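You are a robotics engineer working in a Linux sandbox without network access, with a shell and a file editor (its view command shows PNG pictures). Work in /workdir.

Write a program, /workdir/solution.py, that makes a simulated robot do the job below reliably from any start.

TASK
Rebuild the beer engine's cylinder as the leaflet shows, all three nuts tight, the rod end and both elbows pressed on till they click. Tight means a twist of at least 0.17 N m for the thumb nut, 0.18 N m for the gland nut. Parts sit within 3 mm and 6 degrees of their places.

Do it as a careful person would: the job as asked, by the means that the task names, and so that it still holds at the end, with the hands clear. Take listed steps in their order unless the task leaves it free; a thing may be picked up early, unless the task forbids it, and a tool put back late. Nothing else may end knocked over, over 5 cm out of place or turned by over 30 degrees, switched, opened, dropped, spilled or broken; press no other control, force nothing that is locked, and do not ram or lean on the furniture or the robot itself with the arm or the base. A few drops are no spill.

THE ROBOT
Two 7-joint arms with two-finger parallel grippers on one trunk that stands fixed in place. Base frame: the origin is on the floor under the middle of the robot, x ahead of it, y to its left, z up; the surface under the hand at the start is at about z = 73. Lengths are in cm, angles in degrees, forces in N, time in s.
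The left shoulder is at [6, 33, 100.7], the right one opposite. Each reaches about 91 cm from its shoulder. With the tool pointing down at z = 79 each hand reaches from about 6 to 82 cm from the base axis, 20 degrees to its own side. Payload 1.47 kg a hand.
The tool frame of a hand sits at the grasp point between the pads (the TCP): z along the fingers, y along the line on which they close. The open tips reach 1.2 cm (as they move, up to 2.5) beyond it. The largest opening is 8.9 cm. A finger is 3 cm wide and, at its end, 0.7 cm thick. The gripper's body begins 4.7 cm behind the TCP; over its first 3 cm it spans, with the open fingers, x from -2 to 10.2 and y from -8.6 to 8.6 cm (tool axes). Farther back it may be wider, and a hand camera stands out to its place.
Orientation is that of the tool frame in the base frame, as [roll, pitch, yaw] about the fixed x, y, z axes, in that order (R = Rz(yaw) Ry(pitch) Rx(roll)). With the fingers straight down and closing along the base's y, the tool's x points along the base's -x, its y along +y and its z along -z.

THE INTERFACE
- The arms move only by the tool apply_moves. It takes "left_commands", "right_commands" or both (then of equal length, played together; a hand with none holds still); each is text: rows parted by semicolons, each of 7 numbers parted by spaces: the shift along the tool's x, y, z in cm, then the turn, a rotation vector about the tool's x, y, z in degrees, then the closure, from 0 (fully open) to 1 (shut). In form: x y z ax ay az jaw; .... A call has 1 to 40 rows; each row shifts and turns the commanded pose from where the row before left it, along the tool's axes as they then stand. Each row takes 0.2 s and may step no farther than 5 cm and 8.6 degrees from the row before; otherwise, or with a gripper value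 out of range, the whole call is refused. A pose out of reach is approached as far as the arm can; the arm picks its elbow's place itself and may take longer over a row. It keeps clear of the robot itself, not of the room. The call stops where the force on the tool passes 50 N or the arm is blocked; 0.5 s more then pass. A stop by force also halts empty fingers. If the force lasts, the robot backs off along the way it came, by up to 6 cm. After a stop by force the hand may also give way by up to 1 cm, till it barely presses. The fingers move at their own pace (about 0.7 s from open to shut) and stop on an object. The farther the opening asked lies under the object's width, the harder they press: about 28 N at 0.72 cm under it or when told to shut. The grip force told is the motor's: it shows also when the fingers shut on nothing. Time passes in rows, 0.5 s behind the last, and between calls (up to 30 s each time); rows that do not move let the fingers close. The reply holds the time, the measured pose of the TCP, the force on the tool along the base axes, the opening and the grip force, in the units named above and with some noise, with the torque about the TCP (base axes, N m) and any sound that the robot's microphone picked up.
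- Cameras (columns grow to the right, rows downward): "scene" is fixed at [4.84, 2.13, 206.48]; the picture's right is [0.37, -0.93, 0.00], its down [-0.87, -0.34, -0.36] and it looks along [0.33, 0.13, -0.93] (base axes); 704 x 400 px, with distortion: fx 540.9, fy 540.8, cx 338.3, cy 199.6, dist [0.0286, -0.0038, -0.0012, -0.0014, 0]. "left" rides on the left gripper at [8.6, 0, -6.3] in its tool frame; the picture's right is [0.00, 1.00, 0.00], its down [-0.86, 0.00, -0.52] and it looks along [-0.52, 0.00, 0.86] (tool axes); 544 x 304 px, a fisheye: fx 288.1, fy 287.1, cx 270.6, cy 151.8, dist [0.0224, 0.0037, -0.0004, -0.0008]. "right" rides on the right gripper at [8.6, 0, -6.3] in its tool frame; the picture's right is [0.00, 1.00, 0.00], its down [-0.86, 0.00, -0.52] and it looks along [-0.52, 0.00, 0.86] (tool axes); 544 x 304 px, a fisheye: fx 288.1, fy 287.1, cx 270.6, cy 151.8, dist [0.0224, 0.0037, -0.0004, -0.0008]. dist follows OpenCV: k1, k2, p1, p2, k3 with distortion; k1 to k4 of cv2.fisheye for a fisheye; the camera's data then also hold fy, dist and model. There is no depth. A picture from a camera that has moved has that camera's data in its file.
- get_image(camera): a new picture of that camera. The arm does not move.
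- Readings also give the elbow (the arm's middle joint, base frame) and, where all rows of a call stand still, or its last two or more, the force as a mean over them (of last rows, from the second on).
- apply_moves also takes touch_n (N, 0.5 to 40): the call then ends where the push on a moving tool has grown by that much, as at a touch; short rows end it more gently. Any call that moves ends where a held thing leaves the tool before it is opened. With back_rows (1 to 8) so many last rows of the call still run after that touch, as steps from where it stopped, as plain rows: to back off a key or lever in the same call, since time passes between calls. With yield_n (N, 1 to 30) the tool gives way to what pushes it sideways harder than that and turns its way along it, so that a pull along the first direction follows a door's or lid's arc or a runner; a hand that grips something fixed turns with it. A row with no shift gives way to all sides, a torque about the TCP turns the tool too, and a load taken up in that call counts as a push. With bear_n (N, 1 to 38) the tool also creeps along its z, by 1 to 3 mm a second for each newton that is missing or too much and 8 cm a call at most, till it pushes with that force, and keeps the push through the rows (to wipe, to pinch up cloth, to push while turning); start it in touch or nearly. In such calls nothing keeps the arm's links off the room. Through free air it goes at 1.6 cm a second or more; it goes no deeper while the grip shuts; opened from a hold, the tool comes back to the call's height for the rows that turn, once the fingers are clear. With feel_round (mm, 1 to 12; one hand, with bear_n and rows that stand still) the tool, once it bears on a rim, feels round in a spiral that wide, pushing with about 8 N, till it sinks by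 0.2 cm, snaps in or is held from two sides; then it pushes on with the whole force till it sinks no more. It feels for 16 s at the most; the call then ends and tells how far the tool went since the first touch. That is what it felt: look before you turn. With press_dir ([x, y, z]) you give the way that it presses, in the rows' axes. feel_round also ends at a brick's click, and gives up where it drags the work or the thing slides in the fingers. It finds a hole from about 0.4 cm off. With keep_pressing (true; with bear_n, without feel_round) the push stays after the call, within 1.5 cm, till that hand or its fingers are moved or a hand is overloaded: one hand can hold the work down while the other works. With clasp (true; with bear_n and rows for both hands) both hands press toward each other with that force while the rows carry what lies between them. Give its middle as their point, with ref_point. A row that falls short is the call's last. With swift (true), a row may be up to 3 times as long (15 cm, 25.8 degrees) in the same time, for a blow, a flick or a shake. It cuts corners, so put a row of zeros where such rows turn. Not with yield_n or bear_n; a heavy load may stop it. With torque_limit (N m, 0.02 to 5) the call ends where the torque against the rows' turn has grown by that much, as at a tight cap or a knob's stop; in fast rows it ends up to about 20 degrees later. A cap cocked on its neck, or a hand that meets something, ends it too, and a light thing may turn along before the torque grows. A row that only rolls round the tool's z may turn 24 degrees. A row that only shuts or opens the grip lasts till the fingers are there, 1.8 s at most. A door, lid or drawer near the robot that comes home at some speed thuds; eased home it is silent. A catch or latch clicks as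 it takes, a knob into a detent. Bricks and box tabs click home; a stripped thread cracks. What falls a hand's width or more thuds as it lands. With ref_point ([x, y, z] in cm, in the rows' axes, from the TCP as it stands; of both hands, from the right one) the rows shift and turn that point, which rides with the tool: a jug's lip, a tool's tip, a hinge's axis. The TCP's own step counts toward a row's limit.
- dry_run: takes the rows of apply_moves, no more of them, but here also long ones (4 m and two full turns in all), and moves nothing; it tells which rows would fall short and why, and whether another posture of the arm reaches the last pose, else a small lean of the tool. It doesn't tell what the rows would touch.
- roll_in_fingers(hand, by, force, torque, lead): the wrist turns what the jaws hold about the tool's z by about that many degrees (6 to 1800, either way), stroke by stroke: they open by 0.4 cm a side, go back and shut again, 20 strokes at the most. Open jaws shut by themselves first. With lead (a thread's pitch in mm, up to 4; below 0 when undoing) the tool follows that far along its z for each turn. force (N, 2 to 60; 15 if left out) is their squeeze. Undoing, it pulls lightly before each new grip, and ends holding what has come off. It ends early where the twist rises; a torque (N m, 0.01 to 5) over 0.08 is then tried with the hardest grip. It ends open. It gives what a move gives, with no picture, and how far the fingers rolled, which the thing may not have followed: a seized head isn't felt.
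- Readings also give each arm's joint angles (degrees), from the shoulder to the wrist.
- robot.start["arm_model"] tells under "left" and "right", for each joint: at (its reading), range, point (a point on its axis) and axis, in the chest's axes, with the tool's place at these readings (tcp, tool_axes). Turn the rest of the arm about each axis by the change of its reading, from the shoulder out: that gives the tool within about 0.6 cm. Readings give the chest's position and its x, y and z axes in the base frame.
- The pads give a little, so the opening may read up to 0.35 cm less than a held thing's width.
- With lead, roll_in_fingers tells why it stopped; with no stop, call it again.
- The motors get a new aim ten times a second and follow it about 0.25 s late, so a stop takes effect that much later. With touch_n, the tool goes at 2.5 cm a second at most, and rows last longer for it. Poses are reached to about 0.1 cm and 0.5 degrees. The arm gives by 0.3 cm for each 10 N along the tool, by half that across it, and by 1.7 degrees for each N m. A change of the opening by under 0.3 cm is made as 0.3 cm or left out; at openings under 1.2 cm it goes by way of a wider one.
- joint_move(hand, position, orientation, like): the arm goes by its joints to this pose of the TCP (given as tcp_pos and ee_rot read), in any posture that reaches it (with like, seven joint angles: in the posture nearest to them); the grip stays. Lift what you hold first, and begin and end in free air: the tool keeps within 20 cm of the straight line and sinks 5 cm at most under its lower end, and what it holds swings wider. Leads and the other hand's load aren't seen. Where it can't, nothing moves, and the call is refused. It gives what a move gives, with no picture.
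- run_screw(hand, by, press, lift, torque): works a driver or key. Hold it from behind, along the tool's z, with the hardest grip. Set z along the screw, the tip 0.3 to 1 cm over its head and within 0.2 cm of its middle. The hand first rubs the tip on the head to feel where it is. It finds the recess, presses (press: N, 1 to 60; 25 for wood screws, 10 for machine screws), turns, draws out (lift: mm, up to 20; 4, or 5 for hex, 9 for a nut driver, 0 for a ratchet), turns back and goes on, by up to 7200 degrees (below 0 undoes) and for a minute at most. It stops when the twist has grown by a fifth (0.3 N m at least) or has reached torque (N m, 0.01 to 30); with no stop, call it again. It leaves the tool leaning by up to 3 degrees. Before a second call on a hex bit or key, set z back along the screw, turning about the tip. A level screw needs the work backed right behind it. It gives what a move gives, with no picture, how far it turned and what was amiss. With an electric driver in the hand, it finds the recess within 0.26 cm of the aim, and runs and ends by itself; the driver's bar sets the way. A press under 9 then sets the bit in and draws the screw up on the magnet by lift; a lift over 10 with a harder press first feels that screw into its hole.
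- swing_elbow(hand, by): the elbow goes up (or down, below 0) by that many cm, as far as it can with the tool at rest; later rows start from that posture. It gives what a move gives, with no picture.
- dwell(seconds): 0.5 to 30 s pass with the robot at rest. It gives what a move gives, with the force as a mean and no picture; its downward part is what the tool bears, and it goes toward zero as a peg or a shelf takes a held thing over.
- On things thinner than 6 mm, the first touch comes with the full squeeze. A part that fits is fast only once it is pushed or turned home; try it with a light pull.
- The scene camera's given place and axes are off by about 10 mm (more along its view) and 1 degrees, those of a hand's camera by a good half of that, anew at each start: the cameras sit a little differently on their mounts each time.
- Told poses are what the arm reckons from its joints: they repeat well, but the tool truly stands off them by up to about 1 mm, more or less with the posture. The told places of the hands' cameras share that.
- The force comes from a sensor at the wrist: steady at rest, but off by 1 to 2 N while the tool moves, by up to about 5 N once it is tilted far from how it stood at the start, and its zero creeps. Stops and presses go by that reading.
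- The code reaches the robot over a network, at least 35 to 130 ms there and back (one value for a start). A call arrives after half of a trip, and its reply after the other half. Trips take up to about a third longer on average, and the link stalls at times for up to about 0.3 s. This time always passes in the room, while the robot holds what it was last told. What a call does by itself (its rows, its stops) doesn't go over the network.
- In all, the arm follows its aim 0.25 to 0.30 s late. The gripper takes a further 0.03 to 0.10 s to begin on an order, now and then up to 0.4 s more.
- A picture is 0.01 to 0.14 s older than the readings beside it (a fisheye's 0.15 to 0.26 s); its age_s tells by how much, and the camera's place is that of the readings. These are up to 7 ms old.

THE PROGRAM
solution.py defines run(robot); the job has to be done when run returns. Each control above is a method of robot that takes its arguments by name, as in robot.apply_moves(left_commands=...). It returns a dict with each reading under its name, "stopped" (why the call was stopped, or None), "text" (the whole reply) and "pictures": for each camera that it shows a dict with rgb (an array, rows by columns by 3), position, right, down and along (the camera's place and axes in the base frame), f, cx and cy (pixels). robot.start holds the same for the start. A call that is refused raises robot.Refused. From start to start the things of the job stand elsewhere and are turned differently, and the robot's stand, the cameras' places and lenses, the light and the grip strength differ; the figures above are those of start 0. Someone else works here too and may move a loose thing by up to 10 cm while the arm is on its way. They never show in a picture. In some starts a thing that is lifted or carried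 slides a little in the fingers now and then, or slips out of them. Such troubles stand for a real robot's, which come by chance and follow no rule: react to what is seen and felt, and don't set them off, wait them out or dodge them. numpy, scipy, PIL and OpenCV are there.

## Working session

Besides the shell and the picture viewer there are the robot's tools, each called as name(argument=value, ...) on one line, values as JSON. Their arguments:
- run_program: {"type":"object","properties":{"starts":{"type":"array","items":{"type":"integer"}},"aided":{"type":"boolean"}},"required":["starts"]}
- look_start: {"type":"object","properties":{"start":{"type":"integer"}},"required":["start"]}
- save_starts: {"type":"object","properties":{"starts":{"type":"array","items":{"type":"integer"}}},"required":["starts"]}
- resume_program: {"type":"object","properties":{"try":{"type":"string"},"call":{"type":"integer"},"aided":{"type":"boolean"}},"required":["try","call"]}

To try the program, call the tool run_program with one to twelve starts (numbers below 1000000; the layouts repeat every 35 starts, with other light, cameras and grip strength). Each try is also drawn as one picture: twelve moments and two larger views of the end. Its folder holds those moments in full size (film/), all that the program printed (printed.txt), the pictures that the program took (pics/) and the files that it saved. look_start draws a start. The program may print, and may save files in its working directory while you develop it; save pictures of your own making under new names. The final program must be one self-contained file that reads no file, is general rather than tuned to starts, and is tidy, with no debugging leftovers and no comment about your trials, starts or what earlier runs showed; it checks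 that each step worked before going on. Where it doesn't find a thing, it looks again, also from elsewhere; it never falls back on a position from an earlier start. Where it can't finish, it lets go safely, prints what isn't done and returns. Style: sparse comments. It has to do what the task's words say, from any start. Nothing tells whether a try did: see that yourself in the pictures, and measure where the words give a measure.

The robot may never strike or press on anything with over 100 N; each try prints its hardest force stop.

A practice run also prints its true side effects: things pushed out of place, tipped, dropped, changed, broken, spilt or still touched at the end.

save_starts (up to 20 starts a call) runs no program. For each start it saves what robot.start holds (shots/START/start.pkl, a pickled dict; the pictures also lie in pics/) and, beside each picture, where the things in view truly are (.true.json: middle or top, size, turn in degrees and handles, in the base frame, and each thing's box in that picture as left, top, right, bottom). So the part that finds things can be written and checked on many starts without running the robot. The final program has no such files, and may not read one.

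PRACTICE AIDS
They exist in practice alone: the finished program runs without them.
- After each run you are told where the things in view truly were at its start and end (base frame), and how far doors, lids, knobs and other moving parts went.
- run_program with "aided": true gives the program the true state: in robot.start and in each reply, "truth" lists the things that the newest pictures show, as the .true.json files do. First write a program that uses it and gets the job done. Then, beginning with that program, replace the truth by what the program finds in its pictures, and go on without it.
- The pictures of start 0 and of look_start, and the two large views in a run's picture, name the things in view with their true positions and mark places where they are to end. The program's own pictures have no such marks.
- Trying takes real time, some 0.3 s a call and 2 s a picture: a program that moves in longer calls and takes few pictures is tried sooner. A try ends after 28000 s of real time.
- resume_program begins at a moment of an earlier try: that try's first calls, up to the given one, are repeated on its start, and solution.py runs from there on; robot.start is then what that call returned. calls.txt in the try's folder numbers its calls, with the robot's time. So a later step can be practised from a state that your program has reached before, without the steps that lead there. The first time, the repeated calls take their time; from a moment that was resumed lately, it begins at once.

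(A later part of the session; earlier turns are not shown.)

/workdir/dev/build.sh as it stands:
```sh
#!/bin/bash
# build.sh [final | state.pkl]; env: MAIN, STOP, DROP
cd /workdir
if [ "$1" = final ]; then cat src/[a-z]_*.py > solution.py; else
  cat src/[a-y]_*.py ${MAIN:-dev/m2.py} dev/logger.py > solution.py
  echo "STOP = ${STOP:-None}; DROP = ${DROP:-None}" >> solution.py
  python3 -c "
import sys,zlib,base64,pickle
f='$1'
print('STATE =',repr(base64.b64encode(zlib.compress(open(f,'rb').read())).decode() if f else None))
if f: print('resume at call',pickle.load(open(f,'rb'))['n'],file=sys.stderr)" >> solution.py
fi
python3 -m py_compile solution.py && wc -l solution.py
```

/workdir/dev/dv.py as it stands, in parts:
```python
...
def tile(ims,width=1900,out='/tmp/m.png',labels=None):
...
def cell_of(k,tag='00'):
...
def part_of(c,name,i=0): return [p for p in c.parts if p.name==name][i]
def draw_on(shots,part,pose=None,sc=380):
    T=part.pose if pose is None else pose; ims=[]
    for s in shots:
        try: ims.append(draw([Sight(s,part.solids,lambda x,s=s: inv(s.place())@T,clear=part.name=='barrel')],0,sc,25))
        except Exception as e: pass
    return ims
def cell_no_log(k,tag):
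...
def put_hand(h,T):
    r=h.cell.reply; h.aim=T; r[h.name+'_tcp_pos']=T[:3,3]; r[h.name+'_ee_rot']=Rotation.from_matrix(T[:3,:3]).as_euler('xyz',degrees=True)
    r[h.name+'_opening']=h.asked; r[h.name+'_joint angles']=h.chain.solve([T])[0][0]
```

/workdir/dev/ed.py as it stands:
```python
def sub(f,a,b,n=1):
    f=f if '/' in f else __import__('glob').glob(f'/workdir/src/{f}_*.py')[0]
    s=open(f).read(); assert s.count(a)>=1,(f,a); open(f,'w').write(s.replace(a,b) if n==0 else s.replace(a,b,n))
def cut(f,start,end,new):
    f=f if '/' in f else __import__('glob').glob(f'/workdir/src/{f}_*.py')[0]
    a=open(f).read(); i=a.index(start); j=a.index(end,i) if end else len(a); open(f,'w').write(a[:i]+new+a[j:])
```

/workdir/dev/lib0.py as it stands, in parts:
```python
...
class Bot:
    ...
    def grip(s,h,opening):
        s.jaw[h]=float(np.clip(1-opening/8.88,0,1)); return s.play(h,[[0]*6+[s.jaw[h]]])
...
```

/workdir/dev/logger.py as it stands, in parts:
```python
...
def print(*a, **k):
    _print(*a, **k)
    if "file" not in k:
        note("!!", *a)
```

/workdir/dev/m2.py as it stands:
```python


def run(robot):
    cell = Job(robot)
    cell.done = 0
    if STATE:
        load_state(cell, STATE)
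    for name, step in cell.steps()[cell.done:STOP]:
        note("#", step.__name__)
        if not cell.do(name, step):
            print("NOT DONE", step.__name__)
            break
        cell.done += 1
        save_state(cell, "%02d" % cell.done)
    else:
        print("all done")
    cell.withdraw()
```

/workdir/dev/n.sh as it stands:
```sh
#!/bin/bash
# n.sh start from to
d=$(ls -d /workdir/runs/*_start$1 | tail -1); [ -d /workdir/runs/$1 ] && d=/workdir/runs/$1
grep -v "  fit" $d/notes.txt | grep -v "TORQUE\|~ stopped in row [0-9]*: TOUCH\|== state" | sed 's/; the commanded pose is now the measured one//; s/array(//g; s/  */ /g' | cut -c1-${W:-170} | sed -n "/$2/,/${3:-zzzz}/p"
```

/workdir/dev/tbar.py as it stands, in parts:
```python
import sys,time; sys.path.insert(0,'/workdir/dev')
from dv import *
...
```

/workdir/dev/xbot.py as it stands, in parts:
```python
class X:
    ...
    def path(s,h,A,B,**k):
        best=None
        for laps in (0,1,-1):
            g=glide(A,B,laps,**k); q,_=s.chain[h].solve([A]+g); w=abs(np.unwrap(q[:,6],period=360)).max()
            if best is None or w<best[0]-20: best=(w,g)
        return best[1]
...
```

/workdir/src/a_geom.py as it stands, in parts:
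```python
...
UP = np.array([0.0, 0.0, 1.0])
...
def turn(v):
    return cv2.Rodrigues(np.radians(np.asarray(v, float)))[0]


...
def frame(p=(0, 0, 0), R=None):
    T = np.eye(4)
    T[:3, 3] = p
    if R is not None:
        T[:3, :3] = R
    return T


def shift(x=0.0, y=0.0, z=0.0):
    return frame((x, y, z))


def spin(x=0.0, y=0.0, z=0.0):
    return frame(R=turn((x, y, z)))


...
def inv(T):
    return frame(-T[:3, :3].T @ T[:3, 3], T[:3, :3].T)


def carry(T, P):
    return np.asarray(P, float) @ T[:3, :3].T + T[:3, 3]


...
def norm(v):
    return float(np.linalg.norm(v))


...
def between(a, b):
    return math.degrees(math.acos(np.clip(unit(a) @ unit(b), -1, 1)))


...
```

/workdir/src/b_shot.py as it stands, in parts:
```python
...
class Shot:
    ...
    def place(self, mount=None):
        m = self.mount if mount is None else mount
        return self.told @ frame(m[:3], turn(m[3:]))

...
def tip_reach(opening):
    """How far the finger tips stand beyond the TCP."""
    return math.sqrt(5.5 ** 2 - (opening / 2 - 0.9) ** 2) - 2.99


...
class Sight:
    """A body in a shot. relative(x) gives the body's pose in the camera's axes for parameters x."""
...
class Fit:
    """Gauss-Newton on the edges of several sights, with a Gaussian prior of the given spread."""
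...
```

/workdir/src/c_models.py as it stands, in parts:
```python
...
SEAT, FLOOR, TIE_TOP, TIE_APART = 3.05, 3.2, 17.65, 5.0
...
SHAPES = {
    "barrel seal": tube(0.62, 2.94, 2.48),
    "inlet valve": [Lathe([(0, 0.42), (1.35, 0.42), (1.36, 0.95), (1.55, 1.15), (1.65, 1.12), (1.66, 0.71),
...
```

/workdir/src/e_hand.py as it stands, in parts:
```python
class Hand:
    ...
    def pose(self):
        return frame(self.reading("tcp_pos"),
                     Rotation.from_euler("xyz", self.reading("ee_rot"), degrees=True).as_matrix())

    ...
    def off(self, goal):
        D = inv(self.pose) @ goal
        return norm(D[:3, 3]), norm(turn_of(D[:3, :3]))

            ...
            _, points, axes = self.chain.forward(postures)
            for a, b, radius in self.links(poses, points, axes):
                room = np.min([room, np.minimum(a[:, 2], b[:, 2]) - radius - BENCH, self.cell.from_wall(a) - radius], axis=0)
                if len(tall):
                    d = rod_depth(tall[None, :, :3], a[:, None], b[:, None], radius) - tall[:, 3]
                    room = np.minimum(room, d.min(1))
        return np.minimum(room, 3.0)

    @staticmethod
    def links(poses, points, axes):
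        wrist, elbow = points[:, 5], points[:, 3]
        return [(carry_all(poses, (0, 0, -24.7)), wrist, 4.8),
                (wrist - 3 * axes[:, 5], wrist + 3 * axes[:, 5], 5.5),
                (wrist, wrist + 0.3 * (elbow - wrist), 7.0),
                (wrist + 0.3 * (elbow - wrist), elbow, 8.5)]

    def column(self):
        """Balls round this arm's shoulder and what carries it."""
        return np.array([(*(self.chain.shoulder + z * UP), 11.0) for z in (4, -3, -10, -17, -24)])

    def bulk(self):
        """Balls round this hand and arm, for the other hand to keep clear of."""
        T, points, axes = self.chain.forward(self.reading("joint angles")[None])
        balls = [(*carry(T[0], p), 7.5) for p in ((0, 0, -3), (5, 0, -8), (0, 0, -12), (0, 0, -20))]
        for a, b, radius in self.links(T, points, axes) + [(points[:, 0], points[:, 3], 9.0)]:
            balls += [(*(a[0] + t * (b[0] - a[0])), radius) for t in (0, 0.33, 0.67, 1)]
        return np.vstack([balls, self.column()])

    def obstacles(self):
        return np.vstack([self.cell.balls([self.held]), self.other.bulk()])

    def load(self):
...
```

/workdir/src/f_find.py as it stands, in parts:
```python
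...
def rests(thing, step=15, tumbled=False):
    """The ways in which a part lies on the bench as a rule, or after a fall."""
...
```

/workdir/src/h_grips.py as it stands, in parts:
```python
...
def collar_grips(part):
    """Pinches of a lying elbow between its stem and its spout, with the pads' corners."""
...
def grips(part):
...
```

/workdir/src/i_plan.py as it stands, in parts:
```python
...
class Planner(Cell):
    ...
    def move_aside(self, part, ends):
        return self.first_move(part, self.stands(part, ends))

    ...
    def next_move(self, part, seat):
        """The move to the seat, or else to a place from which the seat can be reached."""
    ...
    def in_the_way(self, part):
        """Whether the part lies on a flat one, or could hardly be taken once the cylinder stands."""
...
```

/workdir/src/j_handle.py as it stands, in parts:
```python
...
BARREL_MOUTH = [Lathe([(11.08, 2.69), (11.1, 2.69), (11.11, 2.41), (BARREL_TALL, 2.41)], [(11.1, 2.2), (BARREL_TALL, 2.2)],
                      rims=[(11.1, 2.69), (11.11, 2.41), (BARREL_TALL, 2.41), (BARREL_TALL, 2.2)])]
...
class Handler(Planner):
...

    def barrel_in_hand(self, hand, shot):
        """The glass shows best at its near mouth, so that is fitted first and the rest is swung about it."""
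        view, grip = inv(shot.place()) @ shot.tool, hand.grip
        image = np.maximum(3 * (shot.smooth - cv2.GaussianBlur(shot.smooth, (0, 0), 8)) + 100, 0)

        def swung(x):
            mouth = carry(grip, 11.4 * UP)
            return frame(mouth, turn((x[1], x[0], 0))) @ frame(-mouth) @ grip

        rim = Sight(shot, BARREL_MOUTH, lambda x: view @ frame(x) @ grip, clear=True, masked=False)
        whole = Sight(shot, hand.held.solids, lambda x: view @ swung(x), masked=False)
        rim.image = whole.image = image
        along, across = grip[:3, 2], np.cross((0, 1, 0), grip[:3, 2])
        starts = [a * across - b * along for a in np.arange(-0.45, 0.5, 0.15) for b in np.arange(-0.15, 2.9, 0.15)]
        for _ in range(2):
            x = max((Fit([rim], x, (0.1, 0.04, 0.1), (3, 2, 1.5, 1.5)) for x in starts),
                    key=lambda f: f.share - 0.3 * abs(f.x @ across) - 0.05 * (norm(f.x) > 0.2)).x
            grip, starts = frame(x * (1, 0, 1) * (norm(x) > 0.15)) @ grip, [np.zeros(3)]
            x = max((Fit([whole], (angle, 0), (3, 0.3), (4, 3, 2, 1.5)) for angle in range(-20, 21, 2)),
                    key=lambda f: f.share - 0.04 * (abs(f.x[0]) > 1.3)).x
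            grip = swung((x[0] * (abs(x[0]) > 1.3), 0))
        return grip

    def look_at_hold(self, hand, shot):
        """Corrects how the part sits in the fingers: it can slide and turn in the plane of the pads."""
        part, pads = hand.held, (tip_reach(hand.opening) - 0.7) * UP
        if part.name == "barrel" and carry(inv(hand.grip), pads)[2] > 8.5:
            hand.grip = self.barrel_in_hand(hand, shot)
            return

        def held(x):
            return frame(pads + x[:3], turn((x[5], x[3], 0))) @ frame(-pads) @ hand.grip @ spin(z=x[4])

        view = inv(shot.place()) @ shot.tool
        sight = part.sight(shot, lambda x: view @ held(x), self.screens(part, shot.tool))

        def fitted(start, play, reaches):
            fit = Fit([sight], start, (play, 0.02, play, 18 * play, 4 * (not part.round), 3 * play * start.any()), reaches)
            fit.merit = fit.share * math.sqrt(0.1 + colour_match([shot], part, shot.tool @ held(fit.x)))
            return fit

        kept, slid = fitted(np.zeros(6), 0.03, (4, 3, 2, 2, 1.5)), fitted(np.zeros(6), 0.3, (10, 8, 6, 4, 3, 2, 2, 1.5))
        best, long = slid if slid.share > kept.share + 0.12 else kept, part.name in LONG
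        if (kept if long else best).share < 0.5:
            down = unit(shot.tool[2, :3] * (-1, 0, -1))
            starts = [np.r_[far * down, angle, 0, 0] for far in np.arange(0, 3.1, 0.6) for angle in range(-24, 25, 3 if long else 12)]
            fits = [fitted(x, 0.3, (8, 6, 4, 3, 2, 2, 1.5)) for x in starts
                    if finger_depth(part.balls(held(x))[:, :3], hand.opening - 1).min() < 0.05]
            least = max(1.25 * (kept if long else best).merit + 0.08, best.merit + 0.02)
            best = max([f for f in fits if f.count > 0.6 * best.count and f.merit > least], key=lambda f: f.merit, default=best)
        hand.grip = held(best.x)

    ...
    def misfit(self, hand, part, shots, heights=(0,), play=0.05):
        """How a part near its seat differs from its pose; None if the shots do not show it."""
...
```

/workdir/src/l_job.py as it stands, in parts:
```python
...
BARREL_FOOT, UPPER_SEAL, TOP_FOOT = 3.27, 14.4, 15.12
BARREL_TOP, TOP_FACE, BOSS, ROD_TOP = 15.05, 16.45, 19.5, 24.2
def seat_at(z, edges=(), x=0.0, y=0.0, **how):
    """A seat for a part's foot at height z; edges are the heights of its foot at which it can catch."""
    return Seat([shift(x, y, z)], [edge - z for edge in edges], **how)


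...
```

View /tmp/m.png

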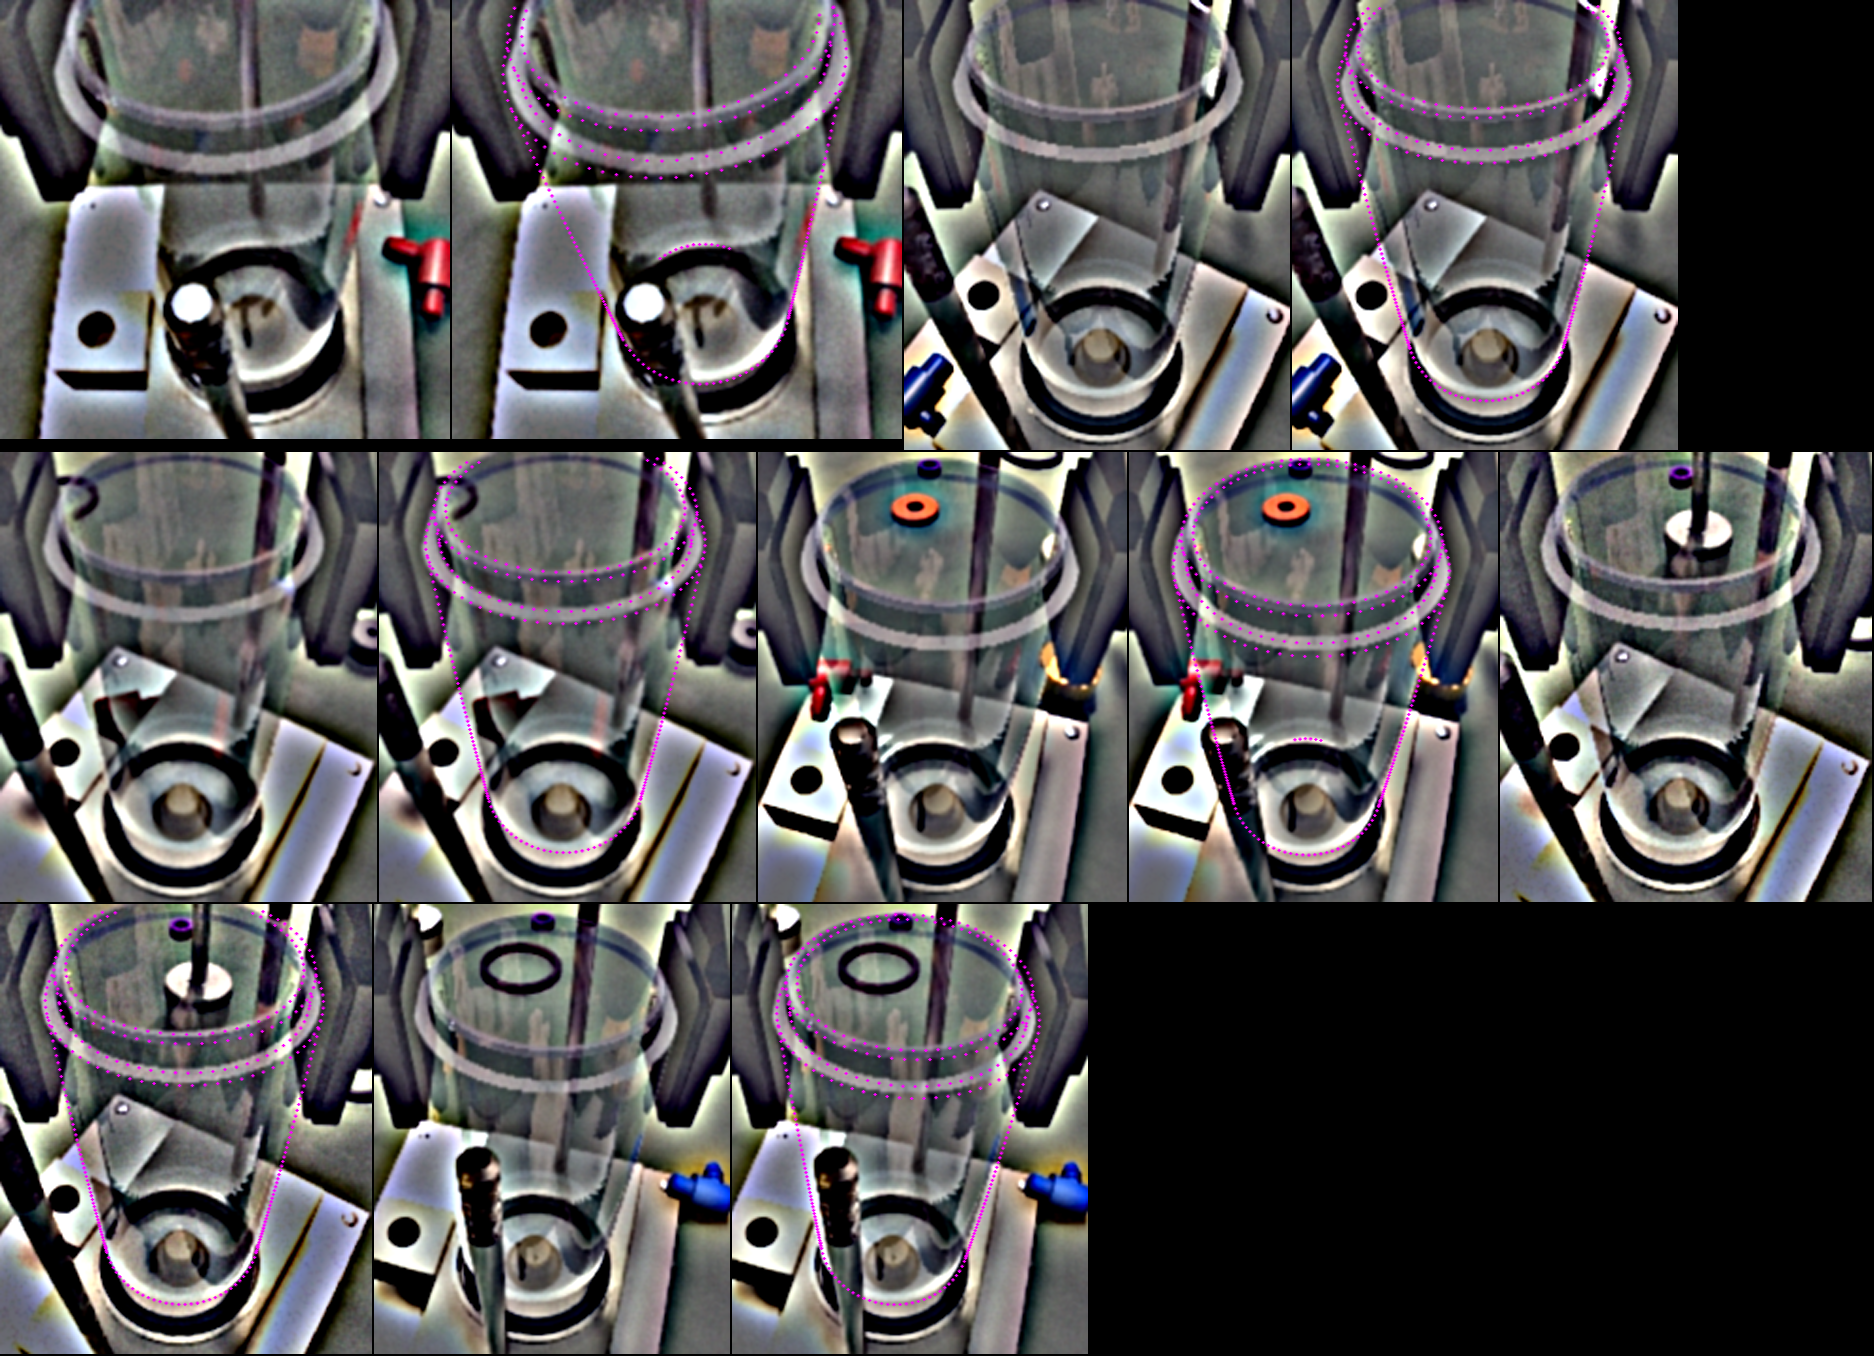

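```bash
cd /workdir && cat > /tmp/e.py <<'EOF'
import sys; sys.path.insert(0,'/workdir/dev')
from ed import *
cut('j','    def barrel_in_hand(','    def look_at_hold(','''    @staticmethod
    def barrel_in_hand(shot, grip, pads):
        """How the barrel sits in the fingers, told by its near mouth, where the glass shows best."""
        view, along = inv(shot.place()) @ shot.tool, grip[:3, 2]

        def held(x):
            return frame(pads + (x[2], x[3], 0), turn((0, x[1], 0))) @ frame(-pads - x[0] * along) @ grip

        sight = Sight(shot, BARREL_MOUTH, lambda x: view @ held(x), clear=True, masked=False)
        sight.image = np.maximum(3 * (shot.smooth - cv2.GaussianBlur(shot.smooth, (0, 0), 8)) + 100, 0)
        fits = [Fit([sight], (slid, angle, 0, 0), (0.1, 2 * bool(angle), 0.07, 0.04), (3, 2, 1.5, 1.5))
                for slid in np.arange(0, 2.9, 0.15) for angle in range(-20, 21, 4)]
        x = max(fits, key=lambda f: f.share - 0.3 * abs(f.x[2]) - 0.05 * (f.x[0] > 0.2) - 0.1 * bool(f.x[1])).x
        return held(x * (1, 1, 1, 0)) if x[0] > 0.2 or x[1] else grip

''')
sub('j','self.barrel_in_hand(hand, shot)','self.barrel_in_hand(shot, hand.grip, pads)')
EOF
python3 /tmp/e.py; cat > /tmp/t1.py <<'EOF'
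import sys; sys.path.insert(0,'/workdir/dev')
from tbar import *
for k,n,s,t,_ in data:
    T=inv(s.tool)@frame(np.array(t['centre'])-5.875*UP); out=[]
    for slide,ang in ((0,0),(0.9,0),(0.5,7),(0.3,-15)):
        pads=(tip_reach(5.38)-0.7)*UP
        G=frame(pads,turn((0,ang,0)))@frame(-pads)@T@shift(z=slide)
        t0=time.time(); G=Handler.barrel_in_hand(s,G,pads); D=inv(T)@G
        out.append('%.2f z%.2f %.1f'%(norm(D[:2,3]),D[2,3],between(D[:3,2],UP)))
    print(k[2:],*out,'%.1fs'%(time.time()-t0),sep=' | ')
EOF
python3 /tmp/t1.py
```

```text
8_start81 | 0.33 z-0.02 2.3 | 0.07 z0.13 0.0 | 1.12 z-0.31 7.0 | 0.72 z-0.11 4.5 | 1.2s
1_start1 | 0.00 z0.00 0.0 | 0.00 z-0.00 0.0 | 1.05 z0.58 7.0 | 2.28 z0.57 15.0 | 1.2s
1_start12 | 0.00 z0.00 0.0 | 0.03 z0.07 0.0 | 0.74 z0.49 4.7 | 0.03 z0.06 0.3 | 1.3s
1_start14 | 0.00 z0.00 0.0 | 0.00 z0.90 0.0 | 0.34 z-0.09 2.1 | 0.14 z-0.04 1.0 | 1.2s
1_start22 | 0.00 z0.00 0.0 | 0.07 z0.01 0.0 | 0.74 z0.54 4.9 | 0.05 z0.03 0.4 | 1.3s
1_start23 | 0.00 z0.00 0.0 | 0.04 z0.03 0.0 | 0.03 z0.03 0.0 | 0.04 z0.03 0.0 | 1.3s
1_start26 | 0.00 z0.00 0.0 | 0.01 z0.05 0.0 | 0.04 z0.06 0.2 | 0.06 z0.05 0.3 | 1.3s
1_start31 | 0.00 z0.00 0.0 | 0.01 z0.01 0.0 | 0.01 z0.02 0.1 | 0.00 z0.01 0.0 | 1.3s
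1_start32 | 0.00 z0.00 0.0 | 0.01 z0.07 0.0 | 0.01 z0.06 0.0 | 0.02 z0.06 0.1 | 1.4s
1_start630 | 0.00 z0.00 0.0 | 0.03 z0.03 0.0 | 0.05 z0.06 0.4 | 0.29 z0.16 1.9 | 1.3s
2_start10 | 0.57 z-0.12 3.6 | 0.06 z0.07 0.0 | 1.14 z-0.29 7.0 | 0.07 z0.06 0.6 | 1.2s
2_start14 | 0.49 z-0.08 3.0 | 0.05 z0.10 0.0 | 0.33 z0.01 2.1 | 0.19 z0.01 1.3 | 1.2s
2_start21 | 0.00 z0.00 0.0 | 0.07 z-0.06 0.0 | 0.02 z-0.00 0.1 | 0.03 z-0.06 0.2 | 1.3s
2_start22 | 0.00 z0.00 0.0 | 0.04 z-0.00 0.0 | 0.01 z0.01 0.2 | 0.01 z0.01 0.2 | 1.3s
2_start26 | 0.00 z0.00 0.0 | 0.05 z0.05 0.0 | 0.13 z0.07 0.9 | 0.32 z0.14 2.0 | 1.2s
2_start31 | 0.00 z0.00 0.0 | 0.01 z0.05 0.0 | 0.01 z0.03 0.0 | 0.01 z0.03 0.1 | 1.3s
2_start4 | 0.00 z0.00 0.0 | 0.03 z0.10 0.0 | 0.07 z0.08 0.6 | 0.05 z0.10 0.4 | 1.2s
2_start6 | 0.00 z0.00 0.0 | 0.01 z-0.00 0.0 | 0.02 z0.01 0.2 | 0.06 z-0.00 0.4 | 1.2s
2_start70 | 0.00 z0.00 0.0 | 0.03 z0.04 0.0 | 0.37 z-0.08 2.2 | 0.04 z0.03 0.0 | 1.2s
2_start8 | 0.00 z0.00 0.0 | 0.04 z0.14 0.0 | 1.15 z-0.33 7.0 | 2.28 z0.56 15.0 | 1.3s
2_start9 | 0.00 z0.00 0.0 | 0.09 z-0.01 0.0 | 0.14 z0.04 1.0 | 0.07 z0.02 0.8 | 1.3s
2_start9 | 0.00 z0.00 0.0 | 0.01 z0.07 0.0 | 0.10 z0.06 0.5 | 0.08 z0.06 0.4 | 1.4s
2_start9 | 0.00 z0.00 0.0 | 0.01 z0.35 0.0 | 0.20 z0.34 1.2 | 2.42 z0.60 15.0 | 1.3s
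2_start9 | 0.00 z0.00 0.0 | 0.01 z0.06 0.0 | 0.03 z0.05 0.2 | 0.03 z0.05 0.1 | 1.3s
```

```bash
cd /workdir && cat > /tmp/t2.py <<'EOF'
import sys; sys.path.insert(0,'/workdir/dev')
from dv import *
c,shots=cell_of(15,'04'); p=part_of(c,'barrel')
for h in c.hands: put_hand(h,h.aim)
for xy,yaw in (((7.5,32.1),126),((7.5,32.1),36),((-10,20),0),((-12,-15),70)):
    p.pose=c.base.pose@shift(*xy)@spin(z=yaw)@rests(p,360,True)[0]
    t=time.time(); seat=seat_at(BARREL_FOOT,[FLOOR+.7],rise=2.8)
    for i in range(3):
        m=c.next_move(p,seat); print(xy,yaw,m and (m.hand.name,round(m.grip.pitch),m.grip.width,round(m.score,1),m.end[:3,2:].T.round(1).tolist(),carry(m.grip.pose,(0,0,1.5)).round(1)),'%.0fs'%(time.time()-t))
        if not m or m.seat is seat: break
        p.pose=c.base.pose@m.end
c,shots=cell_of(10,'07')
p=[q for q in c.parts if q.name=='barrel seal' and q.loose][0]
seat=seat_at(UPPER_SEAL, [BARREL_TOP + 0.75], release=0.4, rise=ROD_TOP + 0.5 - UPPER_SEAL)
for h in c.hands: put_hand(h,h.aim)
ks=sorted(k for k in shots if 440<k<466); print(ks)
for pair in (ks[1:3],ks[-2:]):
    p.pose=c.base.pose@seat.poses[0]; ss=[shots[k] for k in pair]; h=[h for h in c.hands if h.name==ss[0].cam][0]
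    t=time.time(); off=c.misfit(h,p,ss,np.arange(0,seat.rise+.5,.6),0.3); print(off[:3,3],between(off[:3,2],UP),time.time()-t)
    p.pose=p.pose@off; print(carry(inv(c.base.pose),p.centre))
    m=c.next_move(p,seat); print(m and (m.hand.name,m.grip.pitch,m.grip.width,m.score,m.seat is seat))
    ims=globals().setdefault('ims',[]); ims+=draw_on(ss,p)
tile(ims)
EOF
python3 /tmp/t2.py
```

```text
(7.5, 32.1) 126 ('left', 50, 5.38, np.float64(1.5), [[0.0, 0.0, 1.0], [0.0, 0.0, 3.3]], array([-0.5,  0. ,  9.3])) 0s
(7.5, 32.1) 36 ('left', 65, np.float64(5.380000000000001), np.float64(6.7), [[0.0, 0.0, 1.0], [-4.0, 18.0, 0.0]], array([ 0.3, -0. ,  2.8])) 10s
(7.5, 32.1) 36 ('left', 0, 5.38, np.float64(4.1), [[0.0, 0.0, 1.0], [0.0, 0.0, 3.3]], array([0. , 0. , 9.1])) 11s
(-10, 20) 0 ('left', 50, 5.38, np.float64(1.1), [[0.0, 0.0, 1.0], [0.0, 0.0, 3.3]], array([-0.5,  0. ,  9.3])) 0s
(-12, -15) 70 ('right', 55, np.float64(5.380000000000004), np.float64(7.1), [[0.0, 0.0, 1.0], [-4.0, 18.0, 0.0]], array([ 0.5, -0. ,  5.4])) 4s
(-12, -15) 70 ('left', 0, 5.38, np.float64(4.1), [[0.0, 0.0, 1.0], [0.0, 0.0, 3.3]], array([0. , 0. , 9.1])) 5s
[443, 447, 449, 452, 460, 462, 464]
[-0.437  0.209  0.187] 22.070517699653646 6.90233302116394
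[-0.543  0.255 14.875]
('right', 40, 0.56, np.float64(4.399397304793858), False)
[-0.643  0.198  0.078] 37.71932061775539 8.583575963973999
[-0.82   0.265 14.723]
('right', 3.3670920649968203, np.float64(5.897934229129447), np.float64(4.60860622719731), False)
```

```bash
cd /workdir && cat > /tmp/e.py <<'EOF'
import sys; sys.path.insert(0,'/workdir/dev')
from ed import *
sub('j','''        x = max(fits, key=lambda f: f.share - 0.3 * abs(f.x[2]) - 0.05 * (f.x[0] > 0.2) - 0.1 * bool(f.x[1])).x
''','''        x = max((f for f in fits if not 0 < abs(f.x[1]) < 4),
                key=lambda f: f.share - 0.3 * abs(f.x[2]) - 0.04 * (f.x[0] > 0.2) - 0.07 * bool(f.x[1])).x
''')
EOF
python3 /tmp/e.py; python3 /tmp/t1.py | awk -F'|' '{b=0; for(i=2;i<=5;i++){split($i,a," "); sub("z","",a[2]); if(a[1]>0.35||a[2]>0.3||a[2]<-0.3)b=1} if(b)print}'
```

```text
8_start81 | 0.69 z-0.12 4.4 | 0.07 z0.13 0.0 | 0.18 z0.01 1.6 | 0.72 z-0.11 4.5 | 1.3s
1_start1 | 0.00 z0.00 0.0 | 0.00 z-0.00 0.0 | 1.05 z0.58 7.0 | 2.28 z0.57 15.0 | 1.3s
1_start12 | 0.00 z0.00 0.0 | 0.03 z0.07 0.0 | 0.74 z0.49 4.7 | 0.03 z0.06 0.3 | 1.3s
1_start14 | 0.00 z0.00 0.0 | 0.00 z0.90 0.0 | 0.34 z-0.09 2.1 | 0.14 z-0.04 1.0 | 1.2s
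2_start10 | 0.00 z0.00 0.0 | 0.06 z0.07 0.0 | 0.73 z0.54 4.7 | 0.07 z0.06 0.6 | 1.0s
2_start21 | 0.00 z0.00 0.0 | 0.07 z-0.06 0.0 | 0.02 z-0.00 0.1 | 0.03 z-0.06 0.2 | 1.1s
2_start22 | 0.00 z0.00 0.0 | 0.04 z-0.00 0.0 | 0.01 z0.01 0.2 | 0.01 z0.01 0.2 | 1.1s
2_start6 | 0.00 z0.00 0.0 | 0.01 z-0.00 0.0 | 0.02 z0.01 0.2 | 0.06 z-0.00 0.4 | 1.0s
2_start70 | 0.00 z0.00 0.0 | 0.03 z0.04 0.0 | 0.37 z-0.08 2.2 | 0.04 z0.03 0.0 | 1.1s
2_start8 | 0.00 z0.00 0.0 | 0.04 z0.14 0.0 | 1.15 z-0.33 7.0 | 0.65 z0.19 4.2 | 1.1s
2_start9 | 0.00 z0.00 0.0 | 0.09 z-0.01 0.0 | 0.14 z0.04 1.0 | 0.07 z0.02 0.8 | 1.1s
2_start9 | 1.84 z0.17 11.1 | 0.01 z0.35 0.0 | 0.20 z0.34 1.2 | 0.60 z0.20 3.7 | 1.1s
```

```bash
cd /workdir && W=150 dev/n.sh 21 "# clear" "# lower" | head -20; W=150 dev/n.sh 22 "# clear" "# lower" | head -20; cat > /tmp/t2.py <<'EOF'
import sys; sys.path.insert(0,'/workdir/dev')
from dv import *
for k in (21,22,4,6,8,9,10,14,15,31):
    c=cell_no_log(k,'01')
    for p in c.parts:
        if p.name.endswith('elbow') or p.name=='rod end':
            if not c.in_the_way(p): continue
            t=time.time(); ends=[(hand, grip, -grip.cost) for grip in grips(p) for hand in c.workers]
            m=c.move_aside(p,ends)
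            print(k,p.name,carry(inv(c.base.pose),p.centre).round(1),round(p.tilt),m and (m.hand.name,'lean %.0f w%.2f c%.1f s%.1f'%(between(m.take[:3,2],-UP),m.grip.width,m.grip.cost,m.score)),'%.0fs'%(time.time()-t),len(collar_grips(p)) if p.name!='rod end' else '')
EOF
python3 /tmp/t2.py
```

```text
[46] # clear_the_way
[46] aside inlet elbow None (-5.5,-3.4,0.1-2.5 y-9 t90)
[70] sought [('inlet elbow', [-5.7, -3.7, 1.3]), 93, '(-5.5,-3.7,0.1-2.5 y-9 t90)')] merit 0.55 n 149
[70] dragged inlet elbow
[70] aside inlet elbow None (-5.5,-3.7,0.1-2.5 y-9 t90)
[98] sought [('inlet elbow', [-6.6, -4. , 1.7]), 2, '(-5.5,-4.1,0.1-2.5 y-7 t90)')] merit 0.42 n 139
[98] dragged inlet elbow
[98] aside inlet elbow ('left', 'lean 61 w3.3 g4.4 c0.0 s5.1') (-5.5,-4.1,0.1-2.5 y-7 t90)
[105] aside inlet elbow None (-5.5,-4.1,0.1-2.5 y-7 t90)
[105] trouble no grip for the inlet elbow
[118] sought [('inlet elbow', [-5.6, -4.1, 1.1]), 90, '(-5.5,-4.1,0.1-2.5 y-7 t90)')] merit 0.38 n 191
[118] aside inlet elbow None (-5.5,-4.1,0.1-2.5 y-7 t90)
[142] sought [('inlet elbow', [-5.4, -4.3, 1.2]), 90, '(-5.3,-4.2,0.1-2.5 y-5 t90)')] merit 0.56 n 184
[142] dragged inlet elbow
[142] aside inlet elbow None (-5.3,-4.2,0.1-2.5 y-5 t90)
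[170] sought [('inlet elbow', [-5.5, -4.3, 1.2]), 92, '(-5.4,-4.2,0.1-2.5 y-2 t90)')] merit 0.55 n 219
[170] dragged inlet elbow
[170] aside inlet elbow None (-5.4,-4.2,0.1-2.5 y-2 t90)
[194] sought [('inlet elbow', [-6.2, -4.5, 1.6]), 16, '(-5.4,-4.5,0.1-2.5 y-3 t90)')] merit 0.49 n 144
[194] dragged inlet elbow
[46] # clear_the_way
[46] aside outlet elbow None (-5.7,4.6,0.1-2.5 y-58 t90)
[65] sought [('outlet elbow', [-5.6, 4.2, 1.3]), 89, '(-5.5,4.2,0.1-2.5 y-59 t90)')] merit 0.74 n 202
[65] dragged outlet elbow
[65] aside outlet elbow None (-5.5,4.2,0.1-2.5 y-59 t90)
[91] sought [('outlet elbow', [-5.2, 3.7, 1.2]), 90, '(-5.3,3.6,0.1-2.5 y-59 t90)')] merit 0.51 n 180
[91] dragged outlet elbow
[91] aside outlet elbow None (-5.3,3.6,0.1-2.5 y-59 t90)
[115] sought [('outlet elbow', [-5.2, 3.8, 1.3]), 76, '(-5.1,3.7,0.4-2.5 y-55 t90)')] merit 0.55 n 167
[115] dragged outlet elbow
[115] aside outlet elbow None (-5.1,3.7,0.4-2.5 y-55 t90)
[139] sought [('outlet elbow', [-4.9, 3.9, 1.2]), 88, '(-4.9,3.7,0.1-2.5 y-50 t90)')] merit 0.61 n 163
[139] dragged outlet elbow
[139] aside outlet elbow None (-4.9,3.7,0.1-2.5 y-50 t90)
[165] sought [('outlet elbow', [-5. , 3.4, 1.6]), 8, '(-4.6,3.6,0.1-2.5 y-44 t90)')] merit 0.56 n 159
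[165] dragged outlet elbow
[165] aside outlet elbow None (-4.6,3.6,0.1-2.5 y-44 t90)
[165] trouble no grip for the outlet elbow
[171] sought [('outlet elbow', [-4.6, 3.7, 1.4]), 83, '(-4.6,3.6,0.1-2.5 y-44 t90)')] merit 0.59 n 155
[171] aside outlet elbow None (-4.6,3.6,0.1-2.5 y-44 t90)
21 inlet elbow [-5.7 -3.4  1.5] 99 ('right', 'lean 28 w1.78 c1.3 s3.9') 5s 54
22 outlet elbow [-5.7  4.6  1.2] 87 None 6s 53
6 inlet elbow [12.2  8.1  0.7] 90 None 7s 56
6 outlet elbow [8.4 1.2 0.7] 90 ('left', 'lean 1 w3.29 c0.5 s5.3') 5s 56
9 outlet elbow [10.   4.6  0.9] 86 ('left', 'lean 20 w1.78 c1.0 s3.8') 6s 32
10 outlet elbow [ 2.7 10.6  0.8] 96 ('right', 'lean 12 w3.38 c0.6 s4.9') 4s 65
14 outlet elbow [6.6 3.2 0.9] 89 None 7s 31
15 inlet elbow [-19.1  20.6   0.7] 90 ('right', 'lean 25 w3.29 c0.3 s5.8') 5s 56
31 outlet elbow [-24.7  -4.3   0.7] 90 ('left', 'lean 20 w1.78 c1.0 s5.2') 4s 56
```

```bash
cd /workdir && cat > /tmp/e.py <<'EOF'
import sys; sys.path.insert(0,'/workdir/dev')
from ed import *
cut('j','        x = max((f for f in fits if not 0 <','    def look_at_hold','''        fit = max((f for f in fits if not 0 < abs(f.x[1]) < 4.5),
                  key=lambda f: f.share - 0.3 * abs(f.x[2]) - 0.04 * (f.x[0] > 0.2) - 0.08 * bool(f.x[1]))
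        moved = fit.share > 0.5 and (fit.x[0] > 0.2 or fit.x[1])
        return held(fit.x * (1, 1, 1, 0)) if moved else grip

''')
EOF
python3 /tmp/e.py; python3 /tmp/t1.py | cut -d'|' -f1-3 | grep -v "0.00 z0.00 0.0 | 0.0. z-*0.[01]"; bash dev/build.sh; mkdir -p dev/keep/v33; cp src/* dev/keep/v33/
```

```text
1_start14 | 0.00 z0.00 0.0 | 0.00 z0.90 0.0 
2_start9 | 0.00 z0.00 0.0 | 0.00 z0.90 0.0 
2988 solution.py
```

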